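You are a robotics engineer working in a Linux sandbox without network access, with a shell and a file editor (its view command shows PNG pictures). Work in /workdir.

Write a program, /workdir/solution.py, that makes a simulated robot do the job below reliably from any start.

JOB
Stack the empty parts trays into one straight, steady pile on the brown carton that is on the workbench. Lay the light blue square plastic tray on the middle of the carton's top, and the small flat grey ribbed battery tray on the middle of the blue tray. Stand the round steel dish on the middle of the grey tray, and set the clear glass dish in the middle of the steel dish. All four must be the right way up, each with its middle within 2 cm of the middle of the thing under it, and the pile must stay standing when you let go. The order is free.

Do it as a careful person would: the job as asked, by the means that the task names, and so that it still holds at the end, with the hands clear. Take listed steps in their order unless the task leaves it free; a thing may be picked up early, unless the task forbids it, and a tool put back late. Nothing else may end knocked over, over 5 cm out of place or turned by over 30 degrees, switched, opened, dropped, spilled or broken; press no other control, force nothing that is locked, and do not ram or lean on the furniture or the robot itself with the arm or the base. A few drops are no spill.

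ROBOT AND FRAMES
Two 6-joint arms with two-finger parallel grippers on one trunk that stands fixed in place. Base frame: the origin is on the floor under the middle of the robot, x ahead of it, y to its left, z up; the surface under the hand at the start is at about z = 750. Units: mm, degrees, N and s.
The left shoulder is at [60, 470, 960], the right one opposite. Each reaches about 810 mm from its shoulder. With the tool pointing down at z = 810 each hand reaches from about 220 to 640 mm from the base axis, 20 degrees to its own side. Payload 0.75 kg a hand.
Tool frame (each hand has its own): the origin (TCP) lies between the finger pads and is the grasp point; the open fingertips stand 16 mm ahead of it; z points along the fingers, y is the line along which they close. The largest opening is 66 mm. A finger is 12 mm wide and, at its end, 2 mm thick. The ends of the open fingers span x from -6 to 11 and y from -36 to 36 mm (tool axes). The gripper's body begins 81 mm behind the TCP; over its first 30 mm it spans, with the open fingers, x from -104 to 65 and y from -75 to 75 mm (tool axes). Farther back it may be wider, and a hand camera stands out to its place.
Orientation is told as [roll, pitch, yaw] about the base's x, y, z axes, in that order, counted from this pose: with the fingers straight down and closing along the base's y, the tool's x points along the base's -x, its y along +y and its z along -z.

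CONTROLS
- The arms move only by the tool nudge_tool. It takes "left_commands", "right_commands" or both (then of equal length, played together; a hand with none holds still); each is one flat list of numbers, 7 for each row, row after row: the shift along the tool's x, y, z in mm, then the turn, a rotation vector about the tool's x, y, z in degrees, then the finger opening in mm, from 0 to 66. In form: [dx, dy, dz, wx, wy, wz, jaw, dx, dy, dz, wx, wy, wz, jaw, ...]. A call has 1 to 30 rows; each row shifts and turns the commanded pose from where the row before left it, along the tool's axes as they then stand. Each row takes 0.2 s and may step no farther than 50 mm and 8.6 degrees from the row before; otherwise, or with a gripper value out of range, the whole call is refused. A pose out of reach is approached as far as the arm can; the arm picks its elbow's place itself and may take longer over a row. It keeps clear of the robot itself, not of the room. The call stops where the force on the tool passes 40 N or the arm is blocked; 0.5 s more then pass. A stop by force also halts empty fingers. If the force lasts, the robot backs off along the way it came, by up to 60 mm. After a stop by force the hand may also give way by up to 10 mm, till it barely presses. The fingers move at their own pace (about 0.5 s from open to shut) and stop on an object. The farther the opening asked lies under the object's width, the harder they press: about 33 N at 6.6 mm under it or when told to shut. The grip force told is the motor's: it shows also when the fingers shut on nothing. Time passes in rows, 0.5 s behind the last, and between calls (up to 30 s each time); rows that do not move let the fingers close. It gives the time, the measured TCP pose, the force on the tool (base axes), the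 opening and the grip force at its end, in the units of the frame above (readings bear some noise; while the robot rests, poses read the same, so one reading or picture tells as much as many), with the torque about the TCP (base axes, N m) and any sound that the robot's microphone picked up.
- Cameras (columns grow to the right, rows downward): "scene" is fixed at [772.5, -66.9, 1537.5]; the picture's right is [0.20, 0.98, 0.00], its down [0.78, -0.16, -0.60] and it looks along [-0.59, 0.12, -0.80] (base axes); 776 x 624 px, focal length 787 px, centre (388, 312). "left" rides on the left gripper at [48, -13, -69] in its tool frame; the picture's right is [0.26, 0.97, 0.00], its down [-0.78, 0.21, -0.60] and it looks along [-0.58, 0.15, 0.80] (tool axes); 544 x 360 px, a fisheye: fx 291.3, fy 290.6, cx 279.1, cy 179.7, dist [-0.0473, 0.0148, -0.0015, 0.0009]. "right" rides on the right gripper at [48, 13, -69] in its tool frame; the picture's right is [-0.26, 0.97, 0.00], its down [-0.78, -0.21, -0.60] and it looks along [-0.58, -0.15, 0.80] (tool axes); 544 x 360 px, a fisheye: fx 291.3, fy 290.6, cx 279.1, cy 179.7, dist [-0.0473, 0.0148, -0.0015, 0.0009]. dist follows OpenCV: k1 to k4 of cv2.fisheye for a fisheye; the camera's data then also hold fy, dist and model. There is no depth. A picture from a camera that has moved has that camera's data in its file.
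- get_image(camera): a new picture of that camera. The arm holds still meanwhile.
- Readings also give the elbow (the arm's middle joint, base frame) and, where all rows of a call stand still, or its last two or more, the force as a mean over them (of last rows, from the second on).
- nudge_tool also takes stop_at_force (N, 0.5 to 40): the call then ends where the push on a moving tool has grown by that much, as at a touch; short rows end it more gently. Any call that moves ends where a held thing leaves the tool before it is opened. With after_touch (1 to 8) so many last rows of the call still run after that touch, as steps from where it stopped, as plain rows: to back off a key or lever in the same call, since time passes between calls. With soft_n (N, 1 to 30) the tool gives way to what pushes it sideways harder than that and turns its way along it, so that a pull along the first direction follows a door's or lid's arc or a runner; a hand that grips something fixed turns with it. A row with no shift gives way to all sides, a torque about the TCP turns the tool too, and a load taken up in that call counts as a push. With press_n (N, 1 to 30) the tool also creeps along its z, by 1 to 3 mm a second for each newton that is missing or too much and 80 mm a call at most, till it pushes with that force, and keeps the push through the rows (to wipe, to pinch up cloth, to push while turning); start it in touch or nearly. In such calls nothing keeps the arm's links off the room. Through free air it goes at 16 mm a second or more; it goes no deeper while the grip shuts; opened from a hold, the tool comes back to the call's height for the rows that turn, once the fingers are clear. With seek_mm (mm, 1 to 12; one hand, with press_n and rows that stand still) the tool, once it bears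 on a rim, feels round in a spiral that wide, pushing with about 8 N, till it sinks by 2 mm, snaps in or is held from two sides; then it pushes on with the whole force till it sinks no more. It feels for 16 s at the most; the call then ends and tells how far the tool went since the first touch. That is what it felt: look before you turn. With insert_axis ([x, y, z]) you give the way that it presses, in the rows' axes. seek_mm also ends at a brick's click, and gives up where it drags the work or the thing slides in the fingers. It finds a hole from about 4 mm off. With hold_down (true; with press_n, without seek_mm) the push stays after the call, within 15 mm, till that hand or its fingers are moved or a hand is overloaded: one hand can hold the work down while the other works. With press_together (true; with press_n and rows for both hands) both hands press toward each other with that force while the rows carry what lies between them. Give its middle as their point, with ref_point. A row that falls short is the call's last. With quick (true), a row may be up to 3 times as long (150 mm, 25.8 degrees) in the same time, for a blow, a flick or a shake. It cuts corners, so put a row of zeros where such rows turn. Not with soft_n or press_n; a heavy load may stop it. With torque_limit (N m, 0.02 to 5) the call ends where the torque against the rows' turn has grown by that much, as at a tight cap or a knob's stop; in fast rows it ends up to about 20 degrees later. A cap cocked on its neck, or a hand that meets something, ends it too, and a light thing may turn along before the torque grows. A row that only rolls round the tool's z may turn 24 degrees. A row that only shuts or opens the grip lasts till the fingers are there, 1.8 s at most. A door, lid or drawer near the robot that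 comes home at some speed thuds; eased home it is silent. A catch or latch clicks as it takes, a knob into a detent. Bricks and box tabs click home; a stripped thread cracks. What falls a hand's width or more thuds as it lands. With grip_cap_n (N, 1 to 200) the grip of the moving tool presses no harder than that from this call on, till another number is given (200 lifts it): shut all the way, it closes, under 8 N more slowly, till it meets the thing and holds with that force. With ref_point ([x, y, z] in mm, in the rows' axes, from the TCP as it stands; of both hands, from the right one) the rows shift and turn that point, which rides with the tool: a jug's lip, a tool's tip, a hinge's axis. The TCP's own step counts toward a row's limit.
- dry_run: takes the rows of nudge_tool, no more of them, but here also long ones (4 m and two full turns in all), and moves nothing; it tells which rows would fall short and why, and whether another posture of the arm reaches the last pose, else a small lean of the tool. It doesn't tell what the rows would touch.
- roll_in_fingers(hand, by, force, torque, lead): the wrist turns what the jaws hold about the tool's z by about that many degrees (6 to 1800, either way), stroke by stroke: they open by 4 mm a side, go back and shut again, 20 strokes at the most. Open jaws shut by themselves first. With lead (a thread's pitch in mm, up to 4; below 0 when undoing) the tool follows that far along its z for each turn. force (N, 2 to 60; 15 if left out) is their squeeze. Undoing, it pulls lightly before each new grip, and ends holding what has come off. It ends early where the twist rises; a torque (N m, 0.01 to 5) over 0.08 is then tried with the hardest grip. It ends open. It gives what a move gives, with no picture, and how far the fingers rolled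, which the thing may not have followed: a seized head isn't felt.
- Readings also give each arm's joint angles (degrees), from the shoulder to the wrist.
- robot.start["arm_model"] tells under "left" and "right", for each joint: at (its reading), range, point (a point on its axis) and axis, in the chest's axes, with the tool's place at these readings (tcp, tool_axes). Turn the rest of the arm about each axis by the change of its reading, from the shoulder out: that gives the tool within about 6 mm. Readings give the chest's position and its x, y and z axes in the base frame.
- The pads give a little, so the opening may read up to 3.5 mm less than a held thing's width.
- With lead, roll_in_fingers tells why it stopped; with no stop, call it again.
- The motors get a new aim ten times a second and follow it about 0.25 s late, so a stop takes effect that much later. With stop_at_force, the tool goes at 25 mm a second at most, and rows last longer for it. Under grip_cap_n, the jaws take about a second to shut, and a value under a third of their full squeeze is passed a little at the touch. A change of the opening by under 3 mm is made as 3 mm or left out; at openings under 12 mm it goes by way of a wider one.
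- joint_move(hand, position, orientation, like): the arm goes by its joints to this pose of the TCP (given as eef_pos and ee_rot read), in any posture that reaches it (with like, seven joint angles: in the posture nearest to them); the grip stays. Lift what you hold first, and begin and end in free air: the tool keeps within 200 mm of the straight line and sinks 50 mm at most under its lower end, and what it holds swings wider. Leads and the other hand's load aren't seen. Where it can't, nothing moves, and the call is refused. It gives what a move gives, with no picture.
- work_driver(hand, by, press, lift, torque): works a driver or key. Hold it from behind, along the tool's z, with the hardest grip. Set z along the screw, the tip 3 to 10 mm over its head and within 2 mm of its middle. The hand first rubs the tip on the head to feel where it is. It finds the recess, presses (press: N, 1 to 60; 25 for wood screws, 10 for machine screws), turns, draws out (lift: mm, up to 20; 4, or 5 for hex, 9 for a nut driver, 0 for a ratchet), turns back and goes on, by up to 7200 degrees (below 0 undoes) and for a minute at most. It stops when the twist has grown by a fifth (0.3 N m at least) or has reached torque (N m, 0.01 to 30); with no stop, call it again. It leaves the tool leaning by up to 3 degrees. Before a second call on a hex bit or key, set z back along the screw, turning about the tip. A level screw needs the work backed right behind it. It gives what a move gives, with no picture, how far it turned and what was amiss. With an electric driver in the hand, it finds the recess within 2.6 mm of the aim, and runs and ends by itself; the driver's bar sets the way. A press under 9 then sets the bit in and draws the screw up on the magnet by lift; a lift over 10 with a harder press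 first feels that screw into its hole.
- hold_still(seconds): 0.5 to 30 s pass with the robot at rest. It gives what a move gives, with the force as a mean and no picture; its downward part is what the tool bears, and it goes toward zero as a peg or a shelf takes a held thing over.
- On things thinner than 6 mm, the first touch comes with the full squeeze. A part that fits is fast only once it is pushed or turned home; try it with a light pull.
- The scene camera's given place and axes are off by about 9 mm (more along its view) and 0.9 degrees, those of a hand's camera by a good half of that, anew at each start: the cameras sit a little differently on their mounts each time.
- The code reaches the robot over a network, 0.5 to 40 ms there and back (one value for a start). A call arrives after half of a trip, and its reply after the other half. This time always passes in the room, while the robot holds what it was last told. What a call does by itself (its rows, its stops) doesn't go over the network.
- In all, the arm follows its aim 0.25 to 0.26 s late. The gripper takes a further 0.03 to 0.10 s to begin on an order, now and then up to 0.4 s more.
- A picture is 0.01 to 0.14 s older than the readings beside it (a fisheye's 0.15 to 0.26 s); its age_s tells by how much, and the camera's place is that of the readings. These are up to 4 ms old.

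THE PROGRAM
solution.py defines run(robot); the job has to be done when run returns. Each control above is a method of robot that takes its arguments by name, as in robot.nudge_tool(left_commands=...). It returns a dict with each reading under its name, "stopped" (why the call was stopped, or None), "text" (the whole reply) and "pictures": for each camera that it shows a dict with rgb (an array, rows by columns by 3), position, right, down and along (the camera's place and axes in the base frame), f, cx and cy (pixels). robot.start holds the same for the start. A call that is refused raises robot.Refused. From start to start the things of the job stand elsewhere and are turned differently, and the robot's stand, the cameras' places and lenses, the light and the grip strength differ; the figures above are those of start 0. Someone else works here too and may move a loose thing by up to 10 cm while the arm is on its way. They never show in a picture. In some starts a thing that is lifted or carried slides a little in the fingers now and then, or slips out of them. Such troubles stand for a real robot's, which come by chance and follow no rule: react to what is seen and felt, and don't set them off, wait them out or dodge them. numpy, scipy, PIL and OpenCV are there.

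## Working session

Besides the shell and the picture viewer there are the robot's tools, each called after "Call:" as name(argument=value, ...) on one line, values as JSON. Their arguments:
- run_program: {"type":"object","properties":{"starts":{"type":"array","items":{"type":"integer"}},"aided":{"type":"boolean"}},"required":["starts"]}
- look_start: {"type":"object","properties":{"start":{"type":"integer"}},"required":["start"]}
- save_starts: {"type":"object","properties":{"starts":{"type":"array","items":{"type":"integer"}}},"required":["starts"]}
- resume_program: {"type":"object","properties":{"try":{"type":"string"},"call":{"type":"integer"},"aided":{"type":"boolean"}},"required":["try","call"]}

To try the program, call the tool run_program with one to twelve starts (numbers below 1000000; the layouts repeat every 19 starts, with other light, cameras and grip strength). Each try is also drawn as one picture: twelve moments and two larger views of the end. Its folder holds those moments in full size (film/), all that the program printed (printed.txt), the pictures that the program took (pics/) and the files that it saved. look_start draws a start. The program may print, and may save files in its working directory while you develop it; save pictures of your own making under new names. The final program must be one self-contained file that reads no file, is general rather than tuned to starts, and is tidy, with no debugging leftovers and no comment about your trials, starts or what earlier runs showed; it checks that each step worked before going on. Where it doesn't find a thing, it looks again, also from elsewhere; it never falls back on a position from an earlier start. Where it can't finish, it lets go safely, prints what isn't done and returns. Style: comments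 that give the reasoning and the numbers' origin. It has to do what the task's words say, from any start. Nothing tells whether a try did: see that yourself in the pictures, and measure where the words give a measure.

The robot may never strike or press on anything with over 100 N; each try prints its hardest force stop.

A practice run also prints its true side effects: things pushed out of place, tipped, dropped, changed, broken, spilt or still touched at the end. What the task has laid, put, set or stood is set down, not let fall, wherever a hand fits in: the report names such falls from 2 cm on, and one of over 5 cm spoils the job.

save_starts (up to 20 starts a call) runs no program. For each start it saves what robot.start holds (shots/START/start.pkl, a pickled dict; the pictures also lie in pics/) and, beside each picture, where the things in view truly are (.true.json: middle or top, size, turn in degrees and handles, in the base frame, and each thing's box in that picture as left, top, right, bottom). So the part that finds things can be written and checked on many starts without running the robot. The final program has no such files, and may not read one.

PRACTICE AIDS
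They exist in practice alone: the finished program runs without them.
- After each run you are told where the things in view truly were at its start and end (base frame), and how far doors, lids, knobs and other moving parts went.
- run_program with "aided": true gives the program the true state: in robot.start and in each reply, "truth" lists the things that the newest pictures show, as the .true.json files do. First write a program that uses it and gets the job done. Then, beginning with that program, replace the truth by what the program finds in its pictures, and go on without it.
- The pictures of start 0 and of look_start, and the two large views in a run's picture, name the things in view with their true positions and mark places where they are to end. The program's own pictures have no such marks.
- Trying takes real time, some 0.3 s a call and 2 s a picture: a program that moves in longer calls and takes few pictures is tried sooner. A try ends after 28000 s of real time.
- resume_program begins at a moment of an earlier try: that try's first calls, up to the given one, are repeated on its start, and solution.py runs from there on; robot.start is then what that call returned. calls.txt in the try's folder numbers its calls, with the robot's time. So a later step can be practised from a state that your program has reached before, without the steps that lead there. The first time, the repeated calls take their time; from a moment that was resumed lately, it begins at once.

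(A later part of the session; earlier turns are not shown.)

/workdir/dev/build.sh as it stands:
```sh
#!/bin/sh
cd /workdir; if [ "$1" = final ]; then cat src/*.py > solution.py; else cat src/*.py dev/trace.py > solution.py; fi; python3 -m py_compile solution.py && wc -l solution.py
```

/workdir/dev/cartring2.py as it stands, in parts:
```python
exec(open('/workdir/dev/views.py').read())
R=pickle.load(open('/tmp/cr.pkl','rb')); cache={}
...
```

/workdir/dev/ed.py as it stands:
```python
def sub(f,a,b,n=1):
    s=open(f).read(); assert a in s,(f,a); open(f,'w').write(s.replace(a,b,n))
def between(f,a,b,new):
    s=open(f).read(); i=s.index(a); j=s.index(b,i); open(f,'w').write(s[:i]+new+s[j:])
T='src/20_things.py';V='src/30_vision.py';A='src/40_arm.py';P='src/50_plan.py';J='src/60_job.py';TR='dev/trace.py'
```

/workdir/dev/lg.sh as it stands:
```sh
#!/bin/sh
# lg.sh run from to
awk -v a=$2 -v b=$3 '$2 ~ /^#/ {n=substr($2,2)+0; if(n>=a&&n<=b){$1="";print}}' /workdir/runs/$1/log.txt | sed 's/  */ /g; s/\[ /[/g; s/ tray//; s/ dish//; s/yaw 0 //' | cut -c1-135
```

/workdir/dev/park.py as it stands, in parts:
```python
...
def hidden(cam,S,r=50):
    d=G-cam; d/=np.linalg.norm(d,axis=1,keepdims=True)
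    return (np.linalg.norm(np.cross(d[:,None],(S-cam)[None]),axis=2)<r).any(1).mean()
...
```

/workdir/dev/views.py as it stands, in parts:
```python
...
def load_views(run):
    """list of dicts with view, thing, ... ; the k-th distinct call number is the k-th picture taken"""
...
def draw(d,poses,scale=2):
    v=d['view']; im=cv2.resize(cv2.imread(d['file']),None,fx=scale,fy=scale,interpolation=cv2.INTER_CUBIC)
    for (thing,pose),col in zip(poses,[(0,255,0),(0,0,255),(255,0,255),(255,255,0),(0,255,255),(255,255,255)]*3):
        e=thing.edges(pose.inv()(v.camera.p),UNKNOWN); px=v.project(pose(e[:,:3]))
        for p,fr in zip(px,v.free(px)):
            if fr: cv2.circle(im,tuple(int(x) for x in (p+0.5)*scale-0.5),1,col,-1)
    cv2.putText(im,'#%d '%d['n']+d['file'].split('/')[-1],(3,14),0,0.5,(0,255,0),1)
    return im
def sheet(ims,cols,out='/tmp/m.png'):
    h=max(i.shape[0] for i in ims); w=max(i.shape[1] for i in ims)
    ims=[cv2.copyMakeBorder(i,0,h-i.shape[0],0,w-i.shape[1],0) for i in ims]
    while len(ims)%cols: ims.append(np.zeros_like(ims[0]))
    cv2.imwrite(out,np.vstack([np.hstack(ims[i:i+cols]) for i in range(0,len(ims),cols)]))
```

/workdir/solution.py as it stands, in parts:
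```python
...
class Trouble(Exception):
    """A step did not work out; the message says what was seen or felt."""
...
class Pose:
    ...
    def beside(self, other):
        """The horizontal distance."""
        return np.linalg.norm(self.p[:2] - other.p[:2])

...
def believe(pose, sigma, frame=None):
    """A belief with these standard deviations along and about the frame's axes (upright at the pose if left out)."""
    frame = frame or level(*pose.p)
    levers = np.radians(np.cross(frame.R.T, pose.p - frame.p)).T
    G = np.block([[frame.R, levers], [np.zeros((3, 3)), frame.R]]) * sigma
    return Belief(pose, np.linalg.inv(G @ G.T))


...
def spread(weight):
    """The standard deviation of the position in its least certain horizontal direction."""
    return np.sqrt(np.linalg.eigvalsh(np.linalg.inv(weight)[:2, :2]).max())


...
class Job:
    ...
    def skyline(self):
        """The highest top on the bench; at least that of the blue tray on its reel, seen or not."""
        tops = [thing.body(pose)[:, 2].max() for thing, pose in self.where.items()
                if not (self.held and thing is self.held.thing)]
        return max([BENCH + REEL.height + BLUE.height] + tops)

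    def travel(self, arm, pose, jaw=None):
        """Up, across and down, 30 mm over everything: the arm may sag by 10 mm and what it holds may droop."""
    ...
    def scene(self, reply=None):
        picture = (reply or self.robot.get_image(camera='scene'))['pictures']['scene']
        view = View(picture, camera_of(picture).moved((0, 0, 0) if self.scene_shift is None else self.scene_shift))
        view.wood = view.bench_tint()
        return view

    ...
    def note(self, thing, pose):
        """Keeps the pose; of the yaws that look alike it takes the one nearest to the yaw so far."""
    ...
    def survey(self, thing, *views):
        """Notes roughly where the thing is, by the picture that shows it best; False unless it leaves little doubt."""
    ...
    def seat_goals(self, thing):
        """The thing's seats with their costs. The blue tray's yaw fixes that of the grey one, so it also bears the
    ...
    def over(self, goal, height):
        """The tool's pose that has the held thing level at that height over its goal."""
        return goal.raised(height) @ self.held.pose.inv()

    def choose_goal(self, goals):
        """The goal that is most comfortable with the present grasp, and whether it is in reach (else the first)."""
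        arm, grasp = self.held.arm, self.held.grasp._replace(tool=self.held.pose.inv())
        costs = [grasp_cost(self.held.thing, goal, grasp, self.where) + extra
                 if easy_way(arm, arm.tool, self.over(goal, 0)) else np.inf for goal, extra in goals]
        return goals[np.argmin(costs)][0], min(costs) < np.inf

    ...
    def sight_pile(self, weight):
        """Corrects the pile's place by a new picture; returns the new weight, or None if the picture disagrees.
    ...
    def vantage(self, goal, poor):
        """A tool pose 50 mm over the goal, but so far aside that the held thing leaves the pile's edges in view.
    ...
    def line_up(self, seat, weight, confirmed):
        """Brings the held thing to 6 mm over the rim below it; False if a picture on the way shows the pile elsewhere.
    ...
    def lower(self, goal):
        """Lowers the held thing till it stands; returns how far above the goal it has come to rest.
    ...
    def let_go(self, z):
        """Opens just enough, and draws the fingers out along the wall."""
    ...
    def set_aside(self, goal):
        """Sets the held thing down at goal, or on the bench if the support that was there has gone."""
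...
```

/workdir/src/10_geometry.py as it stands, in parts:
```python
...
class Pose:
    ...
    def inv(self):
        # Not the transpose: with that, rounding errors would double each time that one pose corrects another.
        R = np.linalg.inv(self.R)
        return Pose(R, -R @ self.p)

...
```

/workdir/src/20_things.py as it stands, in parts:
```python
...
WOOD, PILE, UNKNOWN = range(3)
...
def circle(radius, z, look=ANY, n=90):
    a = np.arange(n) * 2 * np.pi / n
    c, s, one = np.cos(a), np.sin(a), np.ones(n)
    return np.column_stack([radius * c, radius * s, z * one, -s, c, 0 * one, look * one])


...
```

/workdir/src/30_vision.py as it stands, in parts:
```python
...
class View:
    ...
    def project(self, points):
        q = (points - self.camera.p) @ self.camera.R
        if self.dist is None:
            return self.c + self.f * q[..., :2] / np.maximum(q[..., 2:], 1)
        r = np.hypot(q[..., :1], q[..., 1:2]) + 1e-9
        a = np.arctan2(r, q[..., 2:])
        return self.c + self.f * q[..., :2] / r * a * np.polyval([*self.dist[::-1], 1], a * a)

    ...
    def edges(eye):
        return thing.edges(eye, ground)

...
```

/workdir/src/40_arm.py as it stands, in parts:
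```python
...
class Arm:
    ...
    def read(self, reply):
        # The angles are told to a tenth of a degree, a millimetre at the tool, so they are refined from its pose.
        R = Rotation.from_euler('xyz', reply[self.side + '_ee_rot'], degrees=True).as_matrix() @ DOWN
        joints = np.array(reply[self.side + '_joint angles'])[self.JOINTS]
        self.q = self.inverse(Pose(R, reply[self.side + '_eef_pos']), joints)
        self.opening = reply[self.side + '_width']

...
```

```bash
cd /workdir && sh dev/build.sh final; sh dev/lg.sh 058_start342 76 165 | grep -v "hold+\| move " | cut -c1-140
```

```text
1513 solution.py
 #77 jaw 47.8 47.6 0.0 bias [0.4 0.4 -0.5 -0.8 1.5 -0.3]
 #78 PLAN grey left 4.2 g0 lean 14 [573. 14. 68. -77.] [511. -12. 55. 52.] goal [417. 47.8 808.5] -91
 #78 inspect_pile
 #81 sight carton 0.74 0.75 z750 err [-4.6 -1.2 -0.6] yaw -0 tilt 0.4/0 | 0.60 0.63 z750 err [13.1 16.9 -5.5] yaw 89 tilt 11.4/0
 #81 track blue 0.79 1.00 s1 [0.1 0.2 -1.4 -0.2 0. -0.1] err [-4.2 -3.4 -1.4] yaw -1 tilt 0.2/0 sp0.7
 #81 PILE carto [420. 50. 750.] t0 blue [420. 50. 800.] t0
 #84 sight grey 0.80 1.00 z750 err [-3.7 -4.7 -4.2] yaw -1 tilt 1.0/0 | 0.51 1.00 z750 err [-4.2 -24.2 -3. ] yaw -1 tilt 0.4/0
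 #84 PLAN grey left 4.6 g0 lean 14 [574. 14. 68. -77.] [511. -12. 55. 51.] goal [415.8 46.6 808.5] -91
 #84 pick
 #87 track grey 0.71 0.84 s1 [-0.6 3. 1.5 0.2 0.4 0.6] err [-3.5 -2.1 1.5] yaw -0 tilt 0.4/0 sp0.5
 #89 track grey 0.70 0.81 s0 [-0.1 -0.5 1. 0.2 0.2 0. ] err [-3.7 -2.7 1. ] yaw -0 tilt 0.3/0 sp0.5
 #91 jaw 30 41.8 32.9 bias [0.5 0.4 -0.7 -0.8 1.4 -0.2]
 #93 hold grey 0.68 0.66 s0 [-0.2 -0.2 1. -0.1 -0.3 0. ] err [-4.6 -1.8 1.2] yaw -0 tilt 0.6/0 sp0.5
 #93 vantage [-25. 0. 50.]
 #97 hold grey 0.68 0.66 s0 [-0.2 0.1 0.8 -0.2 0.2 -0.2] err [-4.8 -3.5 -0.5] tilt 0.7/1 sp0.5
 #97 track blue 0.79 0.36 s0 [-0.5 0.9 -0.6 -0.1 0.1 -0.3] err [-4.8 -2.5 -0.6] yaw -1 tilt 0.2/0 sp0.6
 #97 line_up
 #100 hold grey 0.66 0.66 s0 [-0.2 0.1 0.8 -0.3 -0. -0.2] err [-4.8 -3.1 -0.7] yaw -0 tilt 0.4/0 sp0.5
 #100 track blue 0.77 0.29 s0 [-0.1 0.3 0. -0.1 0. 0. ] err [-4.9 -2.2 0. ] yaw -1 tilt 0.1/0 sp0.6
 #105 hold grey 0.57 0.66 s1 [-0.2 0. 1.2 -0.8 0.2 -0.1] err [-5.2 -3.6 -0.1] yaw -1 tilt 0.6/0 sp0.5
 #105 hold* grey 0.67 0.69 s1 [0.1 -2. -1.4 -3.5 0.1 -0.4] err [-4.9 -5.4 -2.7] yaw -1 tilt 3.2/0 sp0.6
 #105 track blue 0.71 0.42 s1 [0.3 -0.6 0.7 -0.4 -0.1 0.2] err [-4.6 -2.8 0.7] yaw -1 tilt 0.4/0 sp0.4
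 #107 hold grey 0.69 0.69 s0 [0. -0. -0.3 0.4 0.1 0. ] err [-4.6 -4.8 -3.2] yaw -0 tilt 0.4/3 sp0.5
 #107 track blue 0.77 0.37 s0 [-0. -0.1 -0.2 -0.2 -0. -0. ] err [-4.6 -2.9 -0.2] yaw -1 tilt 0.2/0 sp0.5
 #107 lower
 #110 hold grey 0.65 0.58 s2 [-0.5 0. 1.6 0.6 0.6 -0. ] err [-4.3 -5.2 -1.6] yaw -0 tilt 0.6/0 sp0.5
 #110 let_go
 #112 jaw 47.8 47.9 0.0 bias [0.5 0.4 -0.7 -0.8 1.4 -0.2]
 #113 inspect_pile
 #116 sight carton 0.73 0.77 z750 err [-3.6 -2.5 0.8] yaw -0 tilt 0.4/0 | 0.60 0.69 z750 err [13.9 16.1 -3.7] yaw 90 tilt 11.7/0
 #116 track blue 0.82 0.90 s0 [0. -0. -1.1 -0.2 -0.1 -0. ] err [-4.1 -3.6 -1.1] yaw -0 tilt 0.2/0 sp0.7
 #116 track grey 0.65 1.00 s2 [1.8 -0.9 -2.4 0.1 -0.1 0.1] err [-3. -4.8 -2.9] yaw -0 tilt 0.2/0 sp0.9
 #116 PILE carto [420. 50. 750.] t0 blue [420. 50. 800.] t0 grey [421. 49. 809.] t0
 #116 PLAN steel right 0.9 g0 lean 5 [379. -30. 40. 31.] [528. -6. 50. -59.] goal [418. 44.2 816.5] 75
 #116 inspect_pile
 #119 sight carton 0.81 0.77 z750 err [-1. -1.2 1. ] yaw -1 tilt 0.3/0 | 0.59 0.76 z750 err [16.3 -20.1 -3.4] yaw 89 tilt 10.4/0
 #119 track blue 0.91 0.78 s0 [0.1 2.1 -0.6 -0.1 0. 0.1] err [-1.3 -0.9 -0.6] yaw -1 tilt 0.1/0 sp0.7
 #119 track grey 0.71 1.00 s3 [0.8 3. -2.7 -0.4 0.1 -0.2] err [0.5 1. -3.2] yaw -1 tilt 0.4/0 sp0.9
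 #119 PILE carto [420. 50. 750.] t0 blue [420. 50. 800.] t0 grey [421. 49. 809.] t0
 #121 sight steel 0.87 1.00 z750 err [-1.7 -2.8 -0.3] tilt 0.4/0
 #121 PLAN steel right 1.0 g0 lean 5 [383. -30. 40. 30.] [535. -6. 51. -58.] goal [421.5 50. 816.5] 74
 #121 pick
 #124 track steel 0.84 0.51 s0 [0.3 -0.3 1.5 0.1 -0.4 0. ] err [-1.5 -2.9 1. ] tilt 0.4/0 sp0.8
 #128 track steel 0.88 0.58 s0 [0.2 0.6 1.6 0.3 -0.2 0. ] err [-1.2 -2.4 1.1] tilt 0.4/0 sp0.9
 #130 jaw 0 1.0 32.4 bias [0.4 0.4 -0.5 -1.1 1. -2.2]
 #132 hold steel 0.86 0.33 s2 [2.2 2. 0.2 -0.3 -1.2 0.4] err [-0.4 -4.2 -0.4] tilt 1.5/2 sp0.9
 #132 vantage [0. -0. 50.]
 #135 hold steel 0.84 0.33 s3 [-1.4 2.7 -0.4 1.4 -0.3 0.4] err [0.3 -1.7 -2.4] tilt 0.1/1 sp0.9
 #135 track blue 0.00 0.00 s0 [0. 0. 0. 0. 0. 0.] err [-1.3 -0.9 0. ] yaw -1 tilt 0.0/0 sp7.1
 #135 track carton 0.00 0.00 s0 [0. 0. 0. 0. 0. 0.] err [-1.9 -1.6 0. ] yaw -1 tilt 0.0/0 sp7.1
 #137 sight carton 0.87 0.77 z750 err [-3.5 -4. -1.4] yaw -1 tilt 0.7/0 | 0.55 0.77 z750 err [16.1 -4.4 -1. ] yaw -0 tilt 0.8/0
 #137 vantage [50. 0. 50.]
 #139 hold steel 0.92 0.33 s0 [-0. -0.1 -0.4 -0.1 0.2 0. ] err [0.9 -1. -2.2] tilt 0.6/2 sp0.9
 #139 track blue 0.88 0.07 s0 [0.3 1.9 0. 0. 0. -0.1] err [-2.8 -1.5 0. ] yaw -1 tilt 0.0/0 sp1.6
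 #139 track carton 0.00 0.00 s0 [0. 0. 0. 0. 0. 0.] err [-3.7 -4.2 0. ] yaw -1 tilt 0.0/0 sp7.1
 #141 sight carton 0.87 0.77 z750 err [-3.5 -4. -1.4] yaw -1 tilt 0.7/0 | 0.55 0.76 z750 err [15.8 -4.2 -1.4] yaw -0 tilt 0.8/0
 #141 vantage [-43.3 -25. 50. ]
 #143 hold steel 0.87 0.33 s3 [-0.7 0.4 -2.8 0.2 2.1 0.3] err [0.2 -1.3 -0.7] tilt 1.7/1 sp0.9
 #143 track blue 0.00 0.00 s0 [0. 0. 0. 0. 0. 0.] err [-3.2 -3.4 0. ] yaw -1 tilt 0.0/0 sp7.1
 #143 track carton 0.00 0.00 s0 [0. 0. 0. 0. 0. 0.] err [-3.8 -4.1 0. ] yaw -1 tilt 0.0/0 sp7.1
 #145 sight carton 0.88 0.77 z750 err [-3.7 -3.8 -1.7] yaw -1 tilt 0.6/0 | 0.55 0.76 z750 err [15.6 -4. -1.7] yaw -0 tilt 0.8/0
 #145 vantage [0. -50. 50.]
 #147 hold steel 0.82 0.33 s3 [-0.7 0.2 -2.8 -0.5 2. 0.3] err [-0.2 -1.2 -0.4] tilt 0.4/2 sp0.9
 #147 track blue 0.00 0.00 s0 [0. 0. 0. 0. 0. 0.] err [-3.3 -3.2 0. ] yaw -1 tilt 0.0/0 sp7.1
 #147 track carton 0.58 0.07 s0 [0. 1.9 -0. 0.2 0. -0.1] err [-3.9 -2.1 -0. ] yaw -1 tilt 0.2/0 sp7.1
 #149 sight carton 0.87 0.77 z750 err [-3.5 -4. -1.4] yaw -1 tilt 0.6/0 | 0.55 0.77 z750 err [15.9 -4.3 -1.1] yaw -0 tilt 0.8/0
 #149 vantage [-43.3 25. 50. ]
 #151 hold steel 0.80 0.33 s7 [-1. 0.6 -4.4 0.2 3.2 0.4] err [-1.8 -1.9 -0.1] tilt 1.5/2 sp0.9
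 #151 track blue 0.00 0.00 s0 [0. 0. 0. 0. 0. 0.] err [-3.2 -3.4 0. ] yaw -1 tilt 0.0/0 sp7.1
 #151 track carton 0.00 0.00 s0 [0. 0. 0. 0. 0. 0.] err [-3.8 -4.1 0. ] yaw -1 tilt 0.0/0 sp7.1
 #153 sight carton 0.87 0.77 z750 err [-3.5 -4. -1.4] yaw -1 tilt 0.6/0 | 0.56 0.76 z750 err [16.1 -4.3 -1.1] yaw -0 tilt 0.7/0
 #153 PRINT Trouble: the steel does not go down onto its seat.
 #153 set_aside
 #155 hold steel 0.85 0.33 s7 [0.3 1.1 -4.4 3.4 0.9 0.4] err [-1.8 -2.3 1.5] tilt 0.2/2 sp0.9
 #155 lower
 #157 hold steel 0.82 0.33 s5 [0.3 0.8 -3.5 2.7 0.4 0.4] err [-1.6 -2.6 1. ] tilt 0.8/2 sp0.9
 #157 let_go
 #159 jaw 20.7 20.7 0.1 bias [0.4 0.4 -0.5 -1.1 1. -2.2]
 #160 PLAN steel right 1.0 g0 lean 5 [437. -22. 55. 49.] [532. -6. 50. -58.] goal [419.6 47.5 816.5] 104
 #160 inspect_pile
 #163 sight carton 0.81 0.72 z750 err [-2.8 -0.6 -1.5] yaw -0 tilt 0.3/0 | 0.59 0.76 z750 err [14.7 -19.2 -7.4] yaw 89 tilt 10.3/0
 #163 track blue 0.85 0.78 s1 [0.1 -0.3 -1.3 0.2 0.3 0. ] err [-1.3 0.1 -1.3] yaw -1 tilt 0.4/0 sp0.7
 #163 track grey 0.69 1.00 s3 [0.1 0.1 -3.4 -0.3 0.2 -0.2] err [0.6 2.2 -3.9] yaw -1 tilt 0.4/0 sp0.9
 #163 PILE carto [420. 50. 750.] t0 blue [420. 50. 800.] t0 grey [421. 49. 809.] t0
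 #165 sight steel 0.86 1.00 z750 err [-0.9 -3.6 -1.3] tilt 0.1/0
 #165 PLAN steel right 1.1 g0 lean 5 [438. -22. 55. 49.] [536. -6. 51. -58.] goal [421.5 51.2 816.5] 104
 #165 pick
```

```bash
cd /workdir && cat > /tmp/v2.py <<'E'
exec(open('/workdir/dev/views.py').read())
import sys
V=load_views(sys.argv[1]); ns=[int(x) for x in sys.argv[2:]]
ims=[]
for n in ns:
    d=next(d for d in V if d['n']==n and d['kind']=='track' and d['role']!='hold')
    im=draw(d,[],1); h=d['view'].hidden>0
    im[h]=(im[h]*0.7+np.array([0,0,70])).astype(np.uint8)
    v=d['view']; e=d['thing'].edges(d['fit'].inv()(v.camera.p),PILE)
    for p in v.project(d['fit'](e[:,:3])): cv2.circle(im,tuple(int(x) for x in p),1,(0,255,0),-1)
    ims.append(im)
sheet(ims,3)
E
python3 /tmp/v2.py 058_start342 135 139 143 147 151; sh dev/lg.sh 058_start342 166 300 | grep "vantage\|track blue\|PRINT\|PLAN\|lower" | cut -c1-120 | head -40; cat src/50_plan.py
```

```text
 #176 vantage [0. 0. 50.]
 #179 track blue 0.00 0.00 s0 [0. 0. 0. 0. 0. 0.] err [-1.3 0.2 0. ] yaw -1 tilt 0.0/0 sp7.1
 #181 vantage [50. -0. 50.]
 #183 track blue 0.85 0.07 s0 [1.7 2.1 0.1 0. 0. 0.1] err [-1.5 -1.6 0.1] yaw -1 tilt 0.0/0 sp1.7
 #185 vantage [-43.3 -25. 50. ]
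 #187 track blue 0.00 0.00 s0 [0. 0. 0. 0. 0. 0.] err [-3.1 -3.7 0. ] yaw -1 tilt 0.0/0 sp7.1
 #189 vantage [0. -50. 50.]
 #191 track blue 0.00 0.00 s0 [0. 0. 0. 0. 0. 0.] err [-3.2 -3.6 0. ] yaw -1 tilt 0.0/0 sp7.1
 #193 vantage [-43.3 25. 50. ]
 #194 PRINT Trouble: the right arm's move ended early (stopped in row 21 (right hand): the held thing left the tool; the
 #198 PLAN steel left 0.2 g0 lean 5 [481. 18. 48. 20.] [483. 17. 48. 23.] goal [419.7 47.4 816.5] -1
 #200 track blue 0.79 0.35 s0 [-0.7 -1.6 -0.5 -0.3 0.1 -0.4] err [-5.7 -3. -0.5] yaw -1 tilt 0.3/0 sp1.1
 #202 PLAN steel left 0.2 g0 lean 5 [481. 18. 48. 20.] [482. 17. 48. 23.] goal [417.2 47.9 816.5] -1
 #212 vantage [12.5 21.7 50. ]
 #215 track blue 0.83 0.33 s0 [0.4 -0.4 -0. -0.1 0.1 0. ] err [-5.3 -3.5 -0. ] yaw -1 tilt 0.2/0 sp0.6
 #217 track blue 0.91 0.26 s0 [0. -0. 0.2 -0. 0.2 0. ] err [-5.3 -3.5 0.1] yaw -1 tilt 0.2/0 sp0.6
 #223 track blue 0.91 0.24 s0 [0.3 -0.1 0.2 -0.1 0.1 0. ] err [-5. -3.6 0.2] yaw -1 tilt 0.1/0 sp0.6
 #223 lower
 #231 track blue 0.81 0.55 s0 [0.4 -0.3 -1.2 -0.2 -0.1 0.3] err [-4.8 -3. -1.2] yaw -1 tilt 0.2/0 sp0.7
 #231 PLAN glass left 0.7 g0 lean 5 [443. 7. 48. -52.] [521. -2. 65. 38.] goal [414.4 47.3 831. ] -76
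 #233 track blue 0.82 0.51 s1 [0.1 -0.3 -1.4 -0.1 -0.1 0.1] err [-5.1 -2.1 -1.4] yaw -1 tilt 0.1/0 sp0.7
 #235 PLAN glass left 0.7 g0 lean 5 [450. 7. 50. -66.] [520. -2. 65. 38.] goal [414.1 48.1 831. ] -91
 #243 PRINT Trouble: the left arm's move ended early (stopped in row 7 (left hand): the held thing left the tool; the co
 #248 PLAN glass left 1.1 g0 lean 5 [460. 6. 54. -94.] [520. -2. 65. 38.] goal [414.1 48.1 831. ] -121
 #250 track blue 0.81 0.50 s1 [0.1 -0.1 -1.5 -0.1 -0.2 0. ] err [-4.5 -1.7 -1.5] yaw -1 tilt 0.2/0 sp0.7
 #252 PLAN glass left 1.1 g0 lean 5 [458. 6. 54. -94.] [520. -2. 65. 39.] goal [414.5 48.7 831. ] -121
 #263 vantage [21.7 12.5 50. ]
 #266 track blue 0.92 0.24 s0 [-2.3 1.6 -0. -0. -0. 0.2] err [-6.8 -0. -0. ] yaw -0 tilt 0.0/0 sp0.7
 #269 track blue 0.88 0.23 s1 [-0.9 1.2 0.2 0.1 0.2 0.2] err [-6.6 -0.2 0.2] yaw -0 tilt 0.3/0 sp0.8
 #273 track blue 0.88 0.21 s1 [-0.8 0.9 0.3 0. 0.2 -0. ] err [-6.5 -0.3 0.3] yaw -0 tilt 0.2/0 sp0.8
 #273 lower
 #282 track blue 0.80 0.50 s1 [-0.1 -0.2 -1.5 -0.1 -0.2 -0.1] err [-5.1 0.3 -1.5] yaw -1 tilt 0.2/0 sp0.8
# ---------------------------------------------------------------------------------------------------------------------
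# Choosing arm and grasp. Costs are scaled so that each term is 1 where it begins to matter; inf is impossible.

LEANS = (5, 14, 22, 29, 35, 41, 47)         # of the hand along the wall: it reaches farther, but grips less deeply
PLATFORM_FRONT, PLATFORM_TOP = 185, 850     # x and z of the plate on which the arms stand, with 15 mm to spare

# tool is the tool's pose in the thing's frame, way_out the direction up the wall in which the fingers come and go.
Grasp = namedtuple('Grasp', 'arm grip tool way_out')
Plan = namedtuple('Plan', 'cost grasp goal')
NO_PLAN = Plan(np.inf, None, None)


def grasps(arm, grip, lean, back):
    """One grasp for each of the grip's walls."""
    roll = turn([arm.sign * grip.slope, 0, 0])
    R = roll @ turn([0, -lean, 0]) @ DOWN
    for angle, distance in grip.walls:
        # The middle of the part of the pads that bears goes on the wall, their lowest corner to the tips' height.
        p = [-back, -arm.sign * distance, 0] - R @ [3.5, 0, 15.3 - grip.depth / 2]
        p[2] = grip.tip - min((R @ TIP_NEAR)[2], (R @ TIP_FAR)[2])
        side = level(0, 0, 0, angle)
        yield Grasp(arm, grip, side @ Pose(R, p), side.R @ roll[:, 2])


def wrist_is_free(roll, bend, spin):
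    """Well inside the joints' ranges, and not so straight that the forearm would have to whirl round."""
    return abs(roll) < 100 and bend > 18 and abs(spin) < 150


def strain(arm, tool):
    distance, roll, bend, spin = arm.posture(tool)
    if distance > REACH or not wrist_is_free(roll, bend, spin):
        return np.inf
    return (max(0, distance - 500) / 55) ** 2 + (max(0, 40 - bend) / 15) ** 2 + (roll / 80) ** 2 + (spin / 110) ** 2


def crowding(tool, opening, obstacles):
    """The cost of the hand coming nearer than 25 mm to the platform, the bench or another thing."""
    points = tool(np.vstack([HAND_BODY, *(on_finger(FINGER_WEDGE + FINGER_ROOT, opening, s) for s in (1, -1))]))
    gaps = [np.maximum(points[:, 0] - PLATFORM_FRONT, points[:, 2] - PLATFORM_TOP),
            points[:len(HAND_BODY), 2] - BENCH - 10]
    gap = np.concatenate(gaps + [thing.gap(pose, points) for thing, pose in obstacles]).min()
    return np.inf if gap < 3 else (max(0, 25 - gap) / 10) ** 2


def grasp_cost(thing, pose, grasp, where):
    """The cost of having the thing in this grasp at pose, and 50 mm over it. What lies under it is no obstacle."""
    tool = pose @ grasp.tool
    cost = strain(grasp.arm, tool)
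    if cost == np.inf:
        return cost
    beside = [(other, at) for other, at in where.items() if other is not thing and at.beside(pose) > 40]
    return (cost + strain(grasp.arm, tool.raised(50))) / 2 + crowding(tool, grasp.grip.opening, beside)


def easy_way(arm, first, last):
    """Whether the straight way between two tool poses keeps the wrist bent and its joints in range."""
    height = max(first.p[2], last.p[2]) + 40
    first, last = (tool.raised(height - tool.p[2]) for tool in (first, last))
    way = last.minus(first)
    return all(wrist_is_free(*arm.posture(first.moved(part * way))[1:]) for part in (0.2, 0.4, 0.6, 0.8))


def distaste(grasp, failed):
    """A grasp like one that has failed costs more, so that the same mishap is not repeated for ever."""
    return sum(0.7 for other in failed if other.arm is grasp.arm and other.grip is grasp.grip
               and np.linalg.norm(other.tool.minus(grasp.tool)[3:]) < 25)


def dip(pose, grasp):
    """A thing that lies askew is not taken by its low side, where the fingers would reach into the layer below."""
    return max(0, pose.p[2] + grasp.tool.p[2] - (pose @ grasp.tool).p[2]) / 2


def best_plan(arms, thing, start, goals, where, failed=()):
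    """The cheapest way to take the thing from start to one of the goals; arms and goals each come with a cost."""
    best = NO_PLAN
    for (rank, grip), (arm, handicap), lean in itertools.product(enumerate(thing.grips), arms.items(), LEANS):
        for back in grip.backs:
            awkward = 3 * rank + handicap + (lean / 28) ** 2 + (grip.backs[0] - back) / 5
            picks = [(awkward + grasp_cost(thing, start, grasp, where) + dip(start, grasp) + distaste(grasp, failed),
                      grasp) for grasp in grasps(arm, grip, lean, back) if awkward < best.cost]
            for (cost, grasp), (goal, extra) in itertools.product(sorted(picks, key=lambda pick: pick[0])[:3], goals):
                if cost + extra < best.cost:
                    total = cost + extra + grasp_cost(thing, goal, grasp, where)
                    if total < best.cost and easy_way(arm, start @ grasp.tool, goal @ grasp.tool):
                        best = Plan(total, grasp, goal)
    return best


def seats(thing, under):
    """The poses in which the thing sits on the middle of the one under it, which has the pose given."""
    # The grey tray, 84 mm long, fits into the blue one (96 x 82 mm inside) only lengthwise.
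    yaws = (under.yaw + 90, under.yaw - 90) if thing is GREY else under.yaw + np.arange(0, 360, 15)
    return [level(*under.p[:2], under.p[2] + thing.under.seat, yaw) for yaw in yaws]


def look_pose(arm, point, distance, swing):
    """A tool pose that has the point at that distance from the camera, clear of the fingers.

    The hand leans forward as far as it must to reach, or back so far that the platform is out of the way and does
    not hide the bench within 60 mm of the point.
    """
    def leaning(lean):
        R = turn([0, 0, arm.azimuth(point) + swing * arm.sign]) @ turn([0, -lean, 0]) @ DOWN
        return Pose(R, point - R @ (arm.mount.p + distance * np.array([-0.4, 0.1 * arm.sign, 0.91])))

    def drawback(tool):
        x, _, z = (tool @ arm.mount).p
        hidden = (PLATFORM_FRONT - x) * (PLATFORM_TOP - BENCH) / max(z - PLATFORM_TOP, 1)
        return (max(0, np.linalg.norm(arm.wrist(tool)) - REACH + 15) + 10 * crowding(tool, 66, [])
                + max(0, hidden - max(0, point[0] - 60 - PLATFORM_FRONT)))

    return arm.within_reach(min(map(leaning, (10, 20, 30, 40, 0, -10, -20)), key=drawback), REACH - 15)
```

View /tmp/m.png

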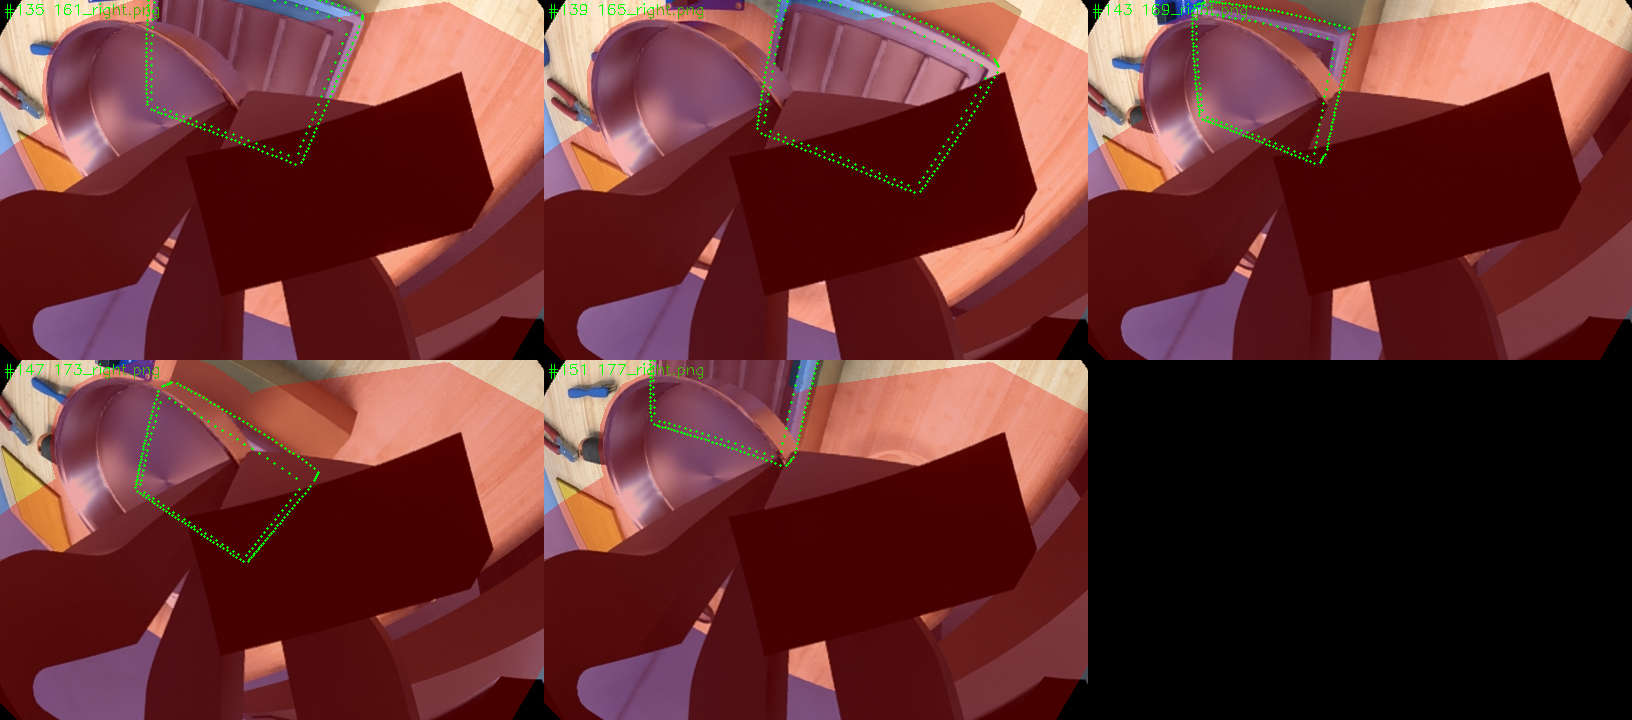

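```bash
cd /workdir && cat > /tmp/e13.py <<'E'
exec(open('dev/ed.py').read())
between(J,'    def stack(self, goal):','    def set_aside(self, goal):','''    def survey_pile(self):
        """Goes back the way that the held thing came, so that the scene camera can see where the pile is."""
        before, origin = self.where[CARTON], self.held.origin
        self.travel(self.held.arm, self.over(origin, self.skyline() + 50 - origin.p[2]))
        if not self.survey(CARTON, self.scene()):
            self.note(CARTON, before)
            raise Trouble('the pile is not seen')

    def seat_in_reach(self):
        """The best seat for the thing as it is held, in the carton's frame."""
        goal, in_reach = self.choose_goal(self.seat_goals(self.held.thing))
        if not in_reach:
            raise Trouble(f'the pile is out of reach as the {self.held.thing} is held')
        return self.where[CARTON].inv() @ goal

    def stack(self, goal):
        """Sets the held thing on the pile, which may have been moved since it was measured.

        The fingers or their shadow may keep the hand's camera from making out the pile. If that happens again after
        the scene camera has shown the pile unmoved, the measurement from before the grip will do: it holds to 4 mm.
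        """
        arm, thing, measured = self.held.arm, self.held.thing, self.where[CARTON]
        seat, last_seen, poor, unmoved = measured.inv() @ goal, None, [], False
        for _ in range(5):
            before = self.where[CARTON]
            self.travel(arm, self.vantage(before @ seat, poor))
            weight = self.sight_pile(believe(before, (7, 7, 2, 1, 1, 2)).weight)
            if weight is None or spread(weight) > 4 or self.where[CARTON].beside(before) > 22:
                poor.append(arm.tool)
                self.note(CARTON, before)
                if not unmoved:
                    self.survey_pile()
                    unmoved = self.where[CARTON].beside(measured) < 15      # the cameras disagree by up to 10 mm
                    if unmoved:
                        self.note(CARTON, measured)
                    else:
                        seat = self.seat_in_reach()
                    continue
                weight, last_seen = believe(before, (4, 4, 2, 1, 1, 2)).weight, before
            confirmed, last_seen = last_seen and self.where[CARTON].beside(last_seen) < 4, self.where[CARTON]
            if self.line_up(seat, weight, confirmed):
                # Heights are seen to about 3 mm. A grey tray caught on the blue one's wall is only 5.5 mm too high.
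                goal = self.where[CARTON] @ seat
                if -6 < self.lower(goal) < (4 if thing is GREY else 6.5):
                    self.let_go(goal.p[2])
                    self.pile.append(thing)
                    return
            unmoved = False
        raise Trouble(f'the {thing} does not go down onto its seat')

''')
E
python3 /tmp/e13.py && sh dev/build.sh final && awk 'length>120{print FILENAME": "FNR}' solution.py
cat > dev/inject_m.py <<'E'


# ---- fault injection: the hand never sees the pile while it holds something ----
_marks = Job.marks
def marks(self):
    for mark, view in _marks(self):
        view.hidden[:] = 1
        yield mark, view
Job.marks = marks
E
sh dev/build.sh && cat dev/inject_m.py >> solution.py; cat dev/inject_b.py | head -30
```

```text
1532 solution.py
1625 solution.py

# ---- development: false belief of the pile after each pick; a first "does not sit well" for steel and glass ----
_done = set(); _sw = Job.sits_well; _st = Job.stack; _rng = np.random.default_rng(int(time.time()))
def _sits(self, thing, found):
    if thing in (STEEL, GLASS) and self.tries[thing] == 1: return False
    return _sw(self, thing, found)
Job.sits_well = _sits
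def _stack(self, goal):
    thing = self.held.thing
    if thing not in _done:
        _done.add(thing); a = _rng.uniform(0, 6.28); d = _rng.uniform(25, 80)
        c = self.where[CARTON]; new = level(c.p[0] + abs(d * np.cos(a)), c.p[1] + d * np.sin(a), c.p[2], c.yaw + _rng.uniform(-10, 10))
        shift = new @ c.inv(); _log('INJECT', new.minus(c)); self.shift_pile(shift); goal = shift @ goal
    return _st(self, goal)
Job.stack = _stack
```

Call:
run_program(starts=[342,221,204,344], aided=true)

```text
start 342: the program ran to its end; ended at 256 s after 165 calls; force stops 0; side effects: none; picture: runs/059_start342/film.png
truly, at the start (base frame, mm): board holder middle [400.0, 270.0, 797.0], turned -180.0 degrees; sensor board carton middle [420.0, 50.0, 775.0], turned -180.0 degrees; battery tray middle [298.0, -72.0, 754.0], turned -180.0 degrees; steel parts dish middle [381.0, -229.0, 763.0], turned 96.0 degrees; glass dish middle [296.0, 124.0, 766.0], turned 165.0 degrees; solder wire dispenser middle [486.0, -127.0, 758.0], turned 2.0 degrees; wire reel middle [400.0, 270.0, 770.0], turned 180.0 degrees; sensor board middle [570.0, -130.0, 756.0], turned -96.0 degrees; controller board middle [570.0, 0.0, 758.0], turned -83.0 degrees; fume extractor switch middle [703.0, -163.0, 883.0], turned to -12.0 degrees (shut -12.0, open 12.0); cross screwdriver middle [590.0, 185.0, 765.0], turned -175.0 degrees; soldering iron middle [678.0, -239.0, 794.0], turned -90.0 degrees; soldering iron cord middle [571.0, -338.0, 757.0]; extractor rotor middle [728.0, -120.0, 815.0], turned to 0.0 degrees (shut 0.0, open 360.0); fume extractor middle [735.0, -120.0, 824.0], turned -90.0 degrees; antistatic brush middle [672.0, 110.0, 756.0], turned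 -172.0 degrees
truly, at the end (base frame, mm): board holder middle [419.0, 46.0, 807.0], turned 180.0 degrees; sensor board carton middle [420.0, 50.0, 775.0], turned -180.0 degrees; battery tray middle [421.0, 48.0, 813.0], turned 89.0 degrees; steel parts dish middle [422.0, 51.0, 830.0], turned 145.0 degrees; glass dish middle [422.0, 51.0, 848.0], turned 71.0 degrees; wire reel middle [400.0, 270.0, 770.0], turned 180.0 degrees; cartridge fuse middle [495.0, -500.0, 753.0], turned -11.0 degrees; cartridge fuse middle [495.0, -550.0, 753.0], turned -11.0 degrees; magnifying glass middle [570.0, 500.0, 759.0], turned -160.0 degrees; soldering iron cord middle [571.0, -338.0, 757.0]; rechargeable battery middle [600.0, -440.0, 757.0], turned -180.0 degrees; usb stick middle [539.0, -591.0, 754.0], turned -110.0 degrees; solder wire dispenser middle [486.0, -127.0, 758.0], turned 2.0 degrees; leather desk pad middle [375.0, -738.0, 751.0], turned -179.0 degrees; rechargeable battery middle [600.0, -600.0, 757.0], turned -180.0 degrees; rechargeable battery middle [580.0, -630.0, 757.0], turned -180.0 degrees
truly, parts that move: fume extractor switch turns from -12 (shut) to 12 (open) degrees: -12 at the start, -12 to -12 on the way, -12 at the end; extractor rotor turns from 0 (shut) to 360 (open) degrees: 0 at the start, 0 to 0 on the way, 0 at the end; temperature knob turns from 0 (shut) to 240 (open) degrees: 0 at the start, 0 to 0 on the way, 0 at the end; soldering station switch turns from -12 (shut) to 12 (open) degrees: -12 at the start, -12 to -12 on the way, -12 at the end
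Trouble: the steel dish is no longer under the hand.

start 221: the program ran to its end; ended at 297 s after 196 calls; force stops 0; side effects: none; picture: runs/059_start221/film.png
truly, at the start (base frame, mm): board holder middle [400.0, 270.0, 797.0], turned 180.0 degrees; sensor board carton middle [332.0, 79.0, 775.0], turned -89.0 degrees; battery tray middle [283.0, -163.0, 754.0], turned 180.0 degrees; steel parts dish middle [333.0, -339.0, 763.0], turned -108.0 degrees; glass dish middle [286.0, 246.0, 766.0], turned -4.0 degrees; solder wire dispenser middle [486.0, -128.0, 758.0], turned 2.0 degrees; wire reel middle [400.0, 270.0, 770.0], turned 180.0 degrees; sensor board middle [570.0, -130.0, 756.0], turned -96.0 degrees; soldering iron cord middle [571.0, -338.0, 757.0]; soldering iron middle [677.0, -240.0, 794.0], turned -90.0 degrees; fume extractor switch middle [703.0, -163.0, 883.0], turned to -12.0 degrees (shut -12.0, open 12.0); controller board middle [570.0, 0.0, 758.0], turned -83.0 degrees; cross screwdriver middle [590.0, 185.0, 765.0], turned -175.0 degrees; soldering iron stand middle [705.0, -240.0, 779.0], turned 180.0 degrees; extractor rotor middle [728.0, -120.0, 815.0], turned to 0.0 degrees (shut 0.0, open 360.0); rechargeable battery middle [600.0, -440.0, 757.0], turned 180.0 degrees
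truly, at the end (base frame, mm): board holder middle [331.0, 81.0, 807.0], turned -178.0 degrees; sensor board carton middle [332.0, 79.0, 775.0], turned -89.0 degrees; battery tray middle [330.0, 82.0, 813.0], turned -88.0 degrees; steel parts dish middle [336.0, 86.0, 830.0], turned -6.0 degrees; glass dish middle [336.0, 86.0, 848.0], turned -59.0 degrees; wire reel middle [400.0, 270.0, 770.0], turned 180.0 degrees; cartridge fuse middle [495.0, -500.0, 753.0], turned -11.0 degrees; cartridge fuse middle [495.0, -550.0, 753.0], turned -11.0 degrees; magnifying glass middle [570.0, 500.0, 759.0], turned -160.0 degrees; soldering iron cord middle [571.0, -338.0, 757.0]; rechargeable battery middle [600.0, -440.0, 757.0], turned 180.0 degrees; usb stick middle [538.0, -591.0, 754.0], turned -110.0 degrees; solder wire dispenser middle [486.0, -128.0, 758.0], turned 2.0 degrees; leather desk pad middle [374.0, -738.0, 751.0], turned -179.0 degrees; rechargeable battery middle [600.0, -600.0, 757.0], turned 180.0 degrees; rechargeable battery middle [580.0, -630.0, 757.0], turned 180.0 degrees
truly, parts that move: fume extractor switch turns from -12 (shut) to 12 (open) degrees: -12 at the start, -12 to -12 on the way, -12 at the end; extractor rotor turns from 0 (shut) to 360 (open) degrees: 0 at the start, 0 to 0 on the way, 0 at the end; temperature knob turns from 0 (shut) to 240 (open) degrees: 0 at the start, 0 to 0 on the way, 0 at the end
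Trouble: the grey tray is no longer under the hand.

start 204: the program ran to its end; ended at 236 s after 155 calls; force stops 0; side effects: none; picture: runs/059_start204/film.png
truly, at the start (base frame, mm): board holder middle [450.0, 270.0, 797.0], turned 180.0 degrees; sensor board carton middle [436.0, 83.0, 775.0], turned 176.0 degrees; battery tray middle [361.0, -81.0, 754.0], turned 180.0 degrees; steel parts dish middle [459.0, -323.0, 763.0], turned 33.0 degrees; glass dish middle [301.0, 45.0, 766.0], turned 87.0 degrees; wire reel middle [450.0, 270.0, 770.0], turned 180.0 degrees; solder wire dispenser middle [536.0, -128.0, 758.0], turned 2.0 degrees; cross screwdriver middle [640.0, 185.0, 765.0], turned -175.0 degrees; controller board middle [620.0, 0.0, 758.0], turned -83.0 degrees; sensor board middle [620.0, -130.0, 756.0], turned -96.0 degrees; antistatic brush middle [722.0, 110.0, 756.0], turned -172.0 degrees; soldering iron cord middle [621.0, -338.0, 757.0]; fume extractor switch middle [753.0, -163.0, 883.0], turned to -12.0 degrees (shut -12.0, open 12.0); soldering iron middle [727.0, -240.0, 794.0], turned -90.0 degrees
truly, at the end (base frame, mm): board holder middle [436.0, 81.0, 807.0], turned 86.0 degrees; sensor board carton middle [436.0, 83.0, 775.0], turned 176.0 degrees; battery tray middle [431.0, 80.0, 813.0], turned 175.0 degrees; steel parts dish middle [435.0, 84.0, 830.0], turned 140.0 degrees; glass dish middle [435.0, 84.0, 848.0], turned 24.0 degrees; wire reel middle [450.0, 270.0, 770.0], turned -180.0 degrees; cartridge fuse middle [545.0, -500.0, 753.0], turned -11.0 degrees; cartridge fuse middle [545.0, -550.0, 753.0], turned -11.0 degrees; magnifying glass middle [620.0, 500.0, 759.0],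 turned -160.0 degrees; soldering iron cord middle [621.0, -338.0, 757.0]; usb stick middle [588.0, -591.0, 754.0], turned -110.0 degrees; solder wire dispenser middle [536.0, -128.0, 758.0], turned 2.0 degrees; rechargeable battery middle [650.0, -440.0, 757.0], turned 180.0 degrees; leather desk pad middle [424.0, -738.0, 751.0], turned -179.0 degrees; rechargeable battery middle [630.0, -630.0, 757.0], turned 180.0 degrees; rechargeable battery middle [650.0, -600.0, 757.0], turned 180.0 degrees
truly, parts that move: fume extractor switch turns from -12 (shut) to 12 (open) degrees: -12 at the start, -12 to -12 on the way, -12 at the end; extractor rotor turns from 0 (shut) to 360 (open) degrees: 0 at the start, 0 to 0 on the way, 0 at the end; temperature knob turns from 0 (shut) to 240 (open) degrees: 0 at the start, 0 to 0 on the way, 0 at the end

start 344: the program ran to its end; ended at 1283 s after 491 calls; force stops 0; side effects: cell tray tipped; picture: runs/059_start344/film.png
truly, at the start (base frame, mm): board holder middle [500.0, 220.0, 797.0], turned -180.0 degrees; sensor board carton middle [520.0, 0.0, 775.0], turned -180.0 degrees; battery tray middle [501.0, -142.0, 754.0], turned -180.0 degrees; steel parts dish middle [332.0, -191.0, 763.0], turned -171.0 degrees; glass dish middle [394.0, -8.0, 766.0], turned 38.0 degrees; solder wire dispenser middle [586.0, -177.0, 758.0], turned 2.0 degrees; wire reel middle [500.0, 220.0, 770.0], turned 180.0 degrees; sensor board middle [670.0, -180.0, 756.0], turned -96.0 degrees; controller board middle [670.0, -50.0, 758.0], turned -83.0 degrees; soldering iron cord middle [671.0, -388.0, 757.0]; fume extractor switch middle [803.0, -213.0, 883.0], turned to -12.0 degrees (shut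 -12.0, open 12.0); soldering iron middle [778.0, -289.0, 794.0], turned -90.0 degrees
truly, at the end (base frame, mm): 
truly, parts that move: fume extractor switch turns from -12 (shut) to 12 (open) degrees: -12 at the start, -12 to -12 on the way, -12 at the end; extractor rotor turns from 0 (shut) to 360 (open) degrees: 0 at the start, 0 to 0 on the way, 0 at the end
Trouble: the left arm's move ended early (stopped in row 6 (left hand): the held thing left the tool; the commanded pose is now the measured one).
Trouble: the blue tray is no longer under the hand.
Trouble: the blue tray is no longer under the hand.
Trouble: the grey tray does not go down onto its seat.
Trouble: the grey tray does not go down onto its seat.
Trouble: the right arm's move ended early (stopped in row 6 (right hand): the held thing left the tool; the commanded pose is now the measured one).
Trouble: the grey tray is no longer under the hand.
Trouble: the fingers shut to 35.7 mm, which is not the grey tray.
Trouble: the grey tray is no longer under the hand.
Trouble: the grey tray is not where it was last seen.
Trouble: the grey tray is not where it was last seen.
Trouble: the grey tray is nowhere to be seen.
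Trouble: the grey tray is no longer under the hand.
Trouble: the fingers shut to 15.6 mm, which is not the grey tray.
Trouble: the grey tray is not where it was last seen.
Not done: the grey tray is not on the middle of the blue tray.
Not done: the steel dish is not on the middle of the grey tray.
Not done: the glass dish is not on the middle of the steel dish.
```

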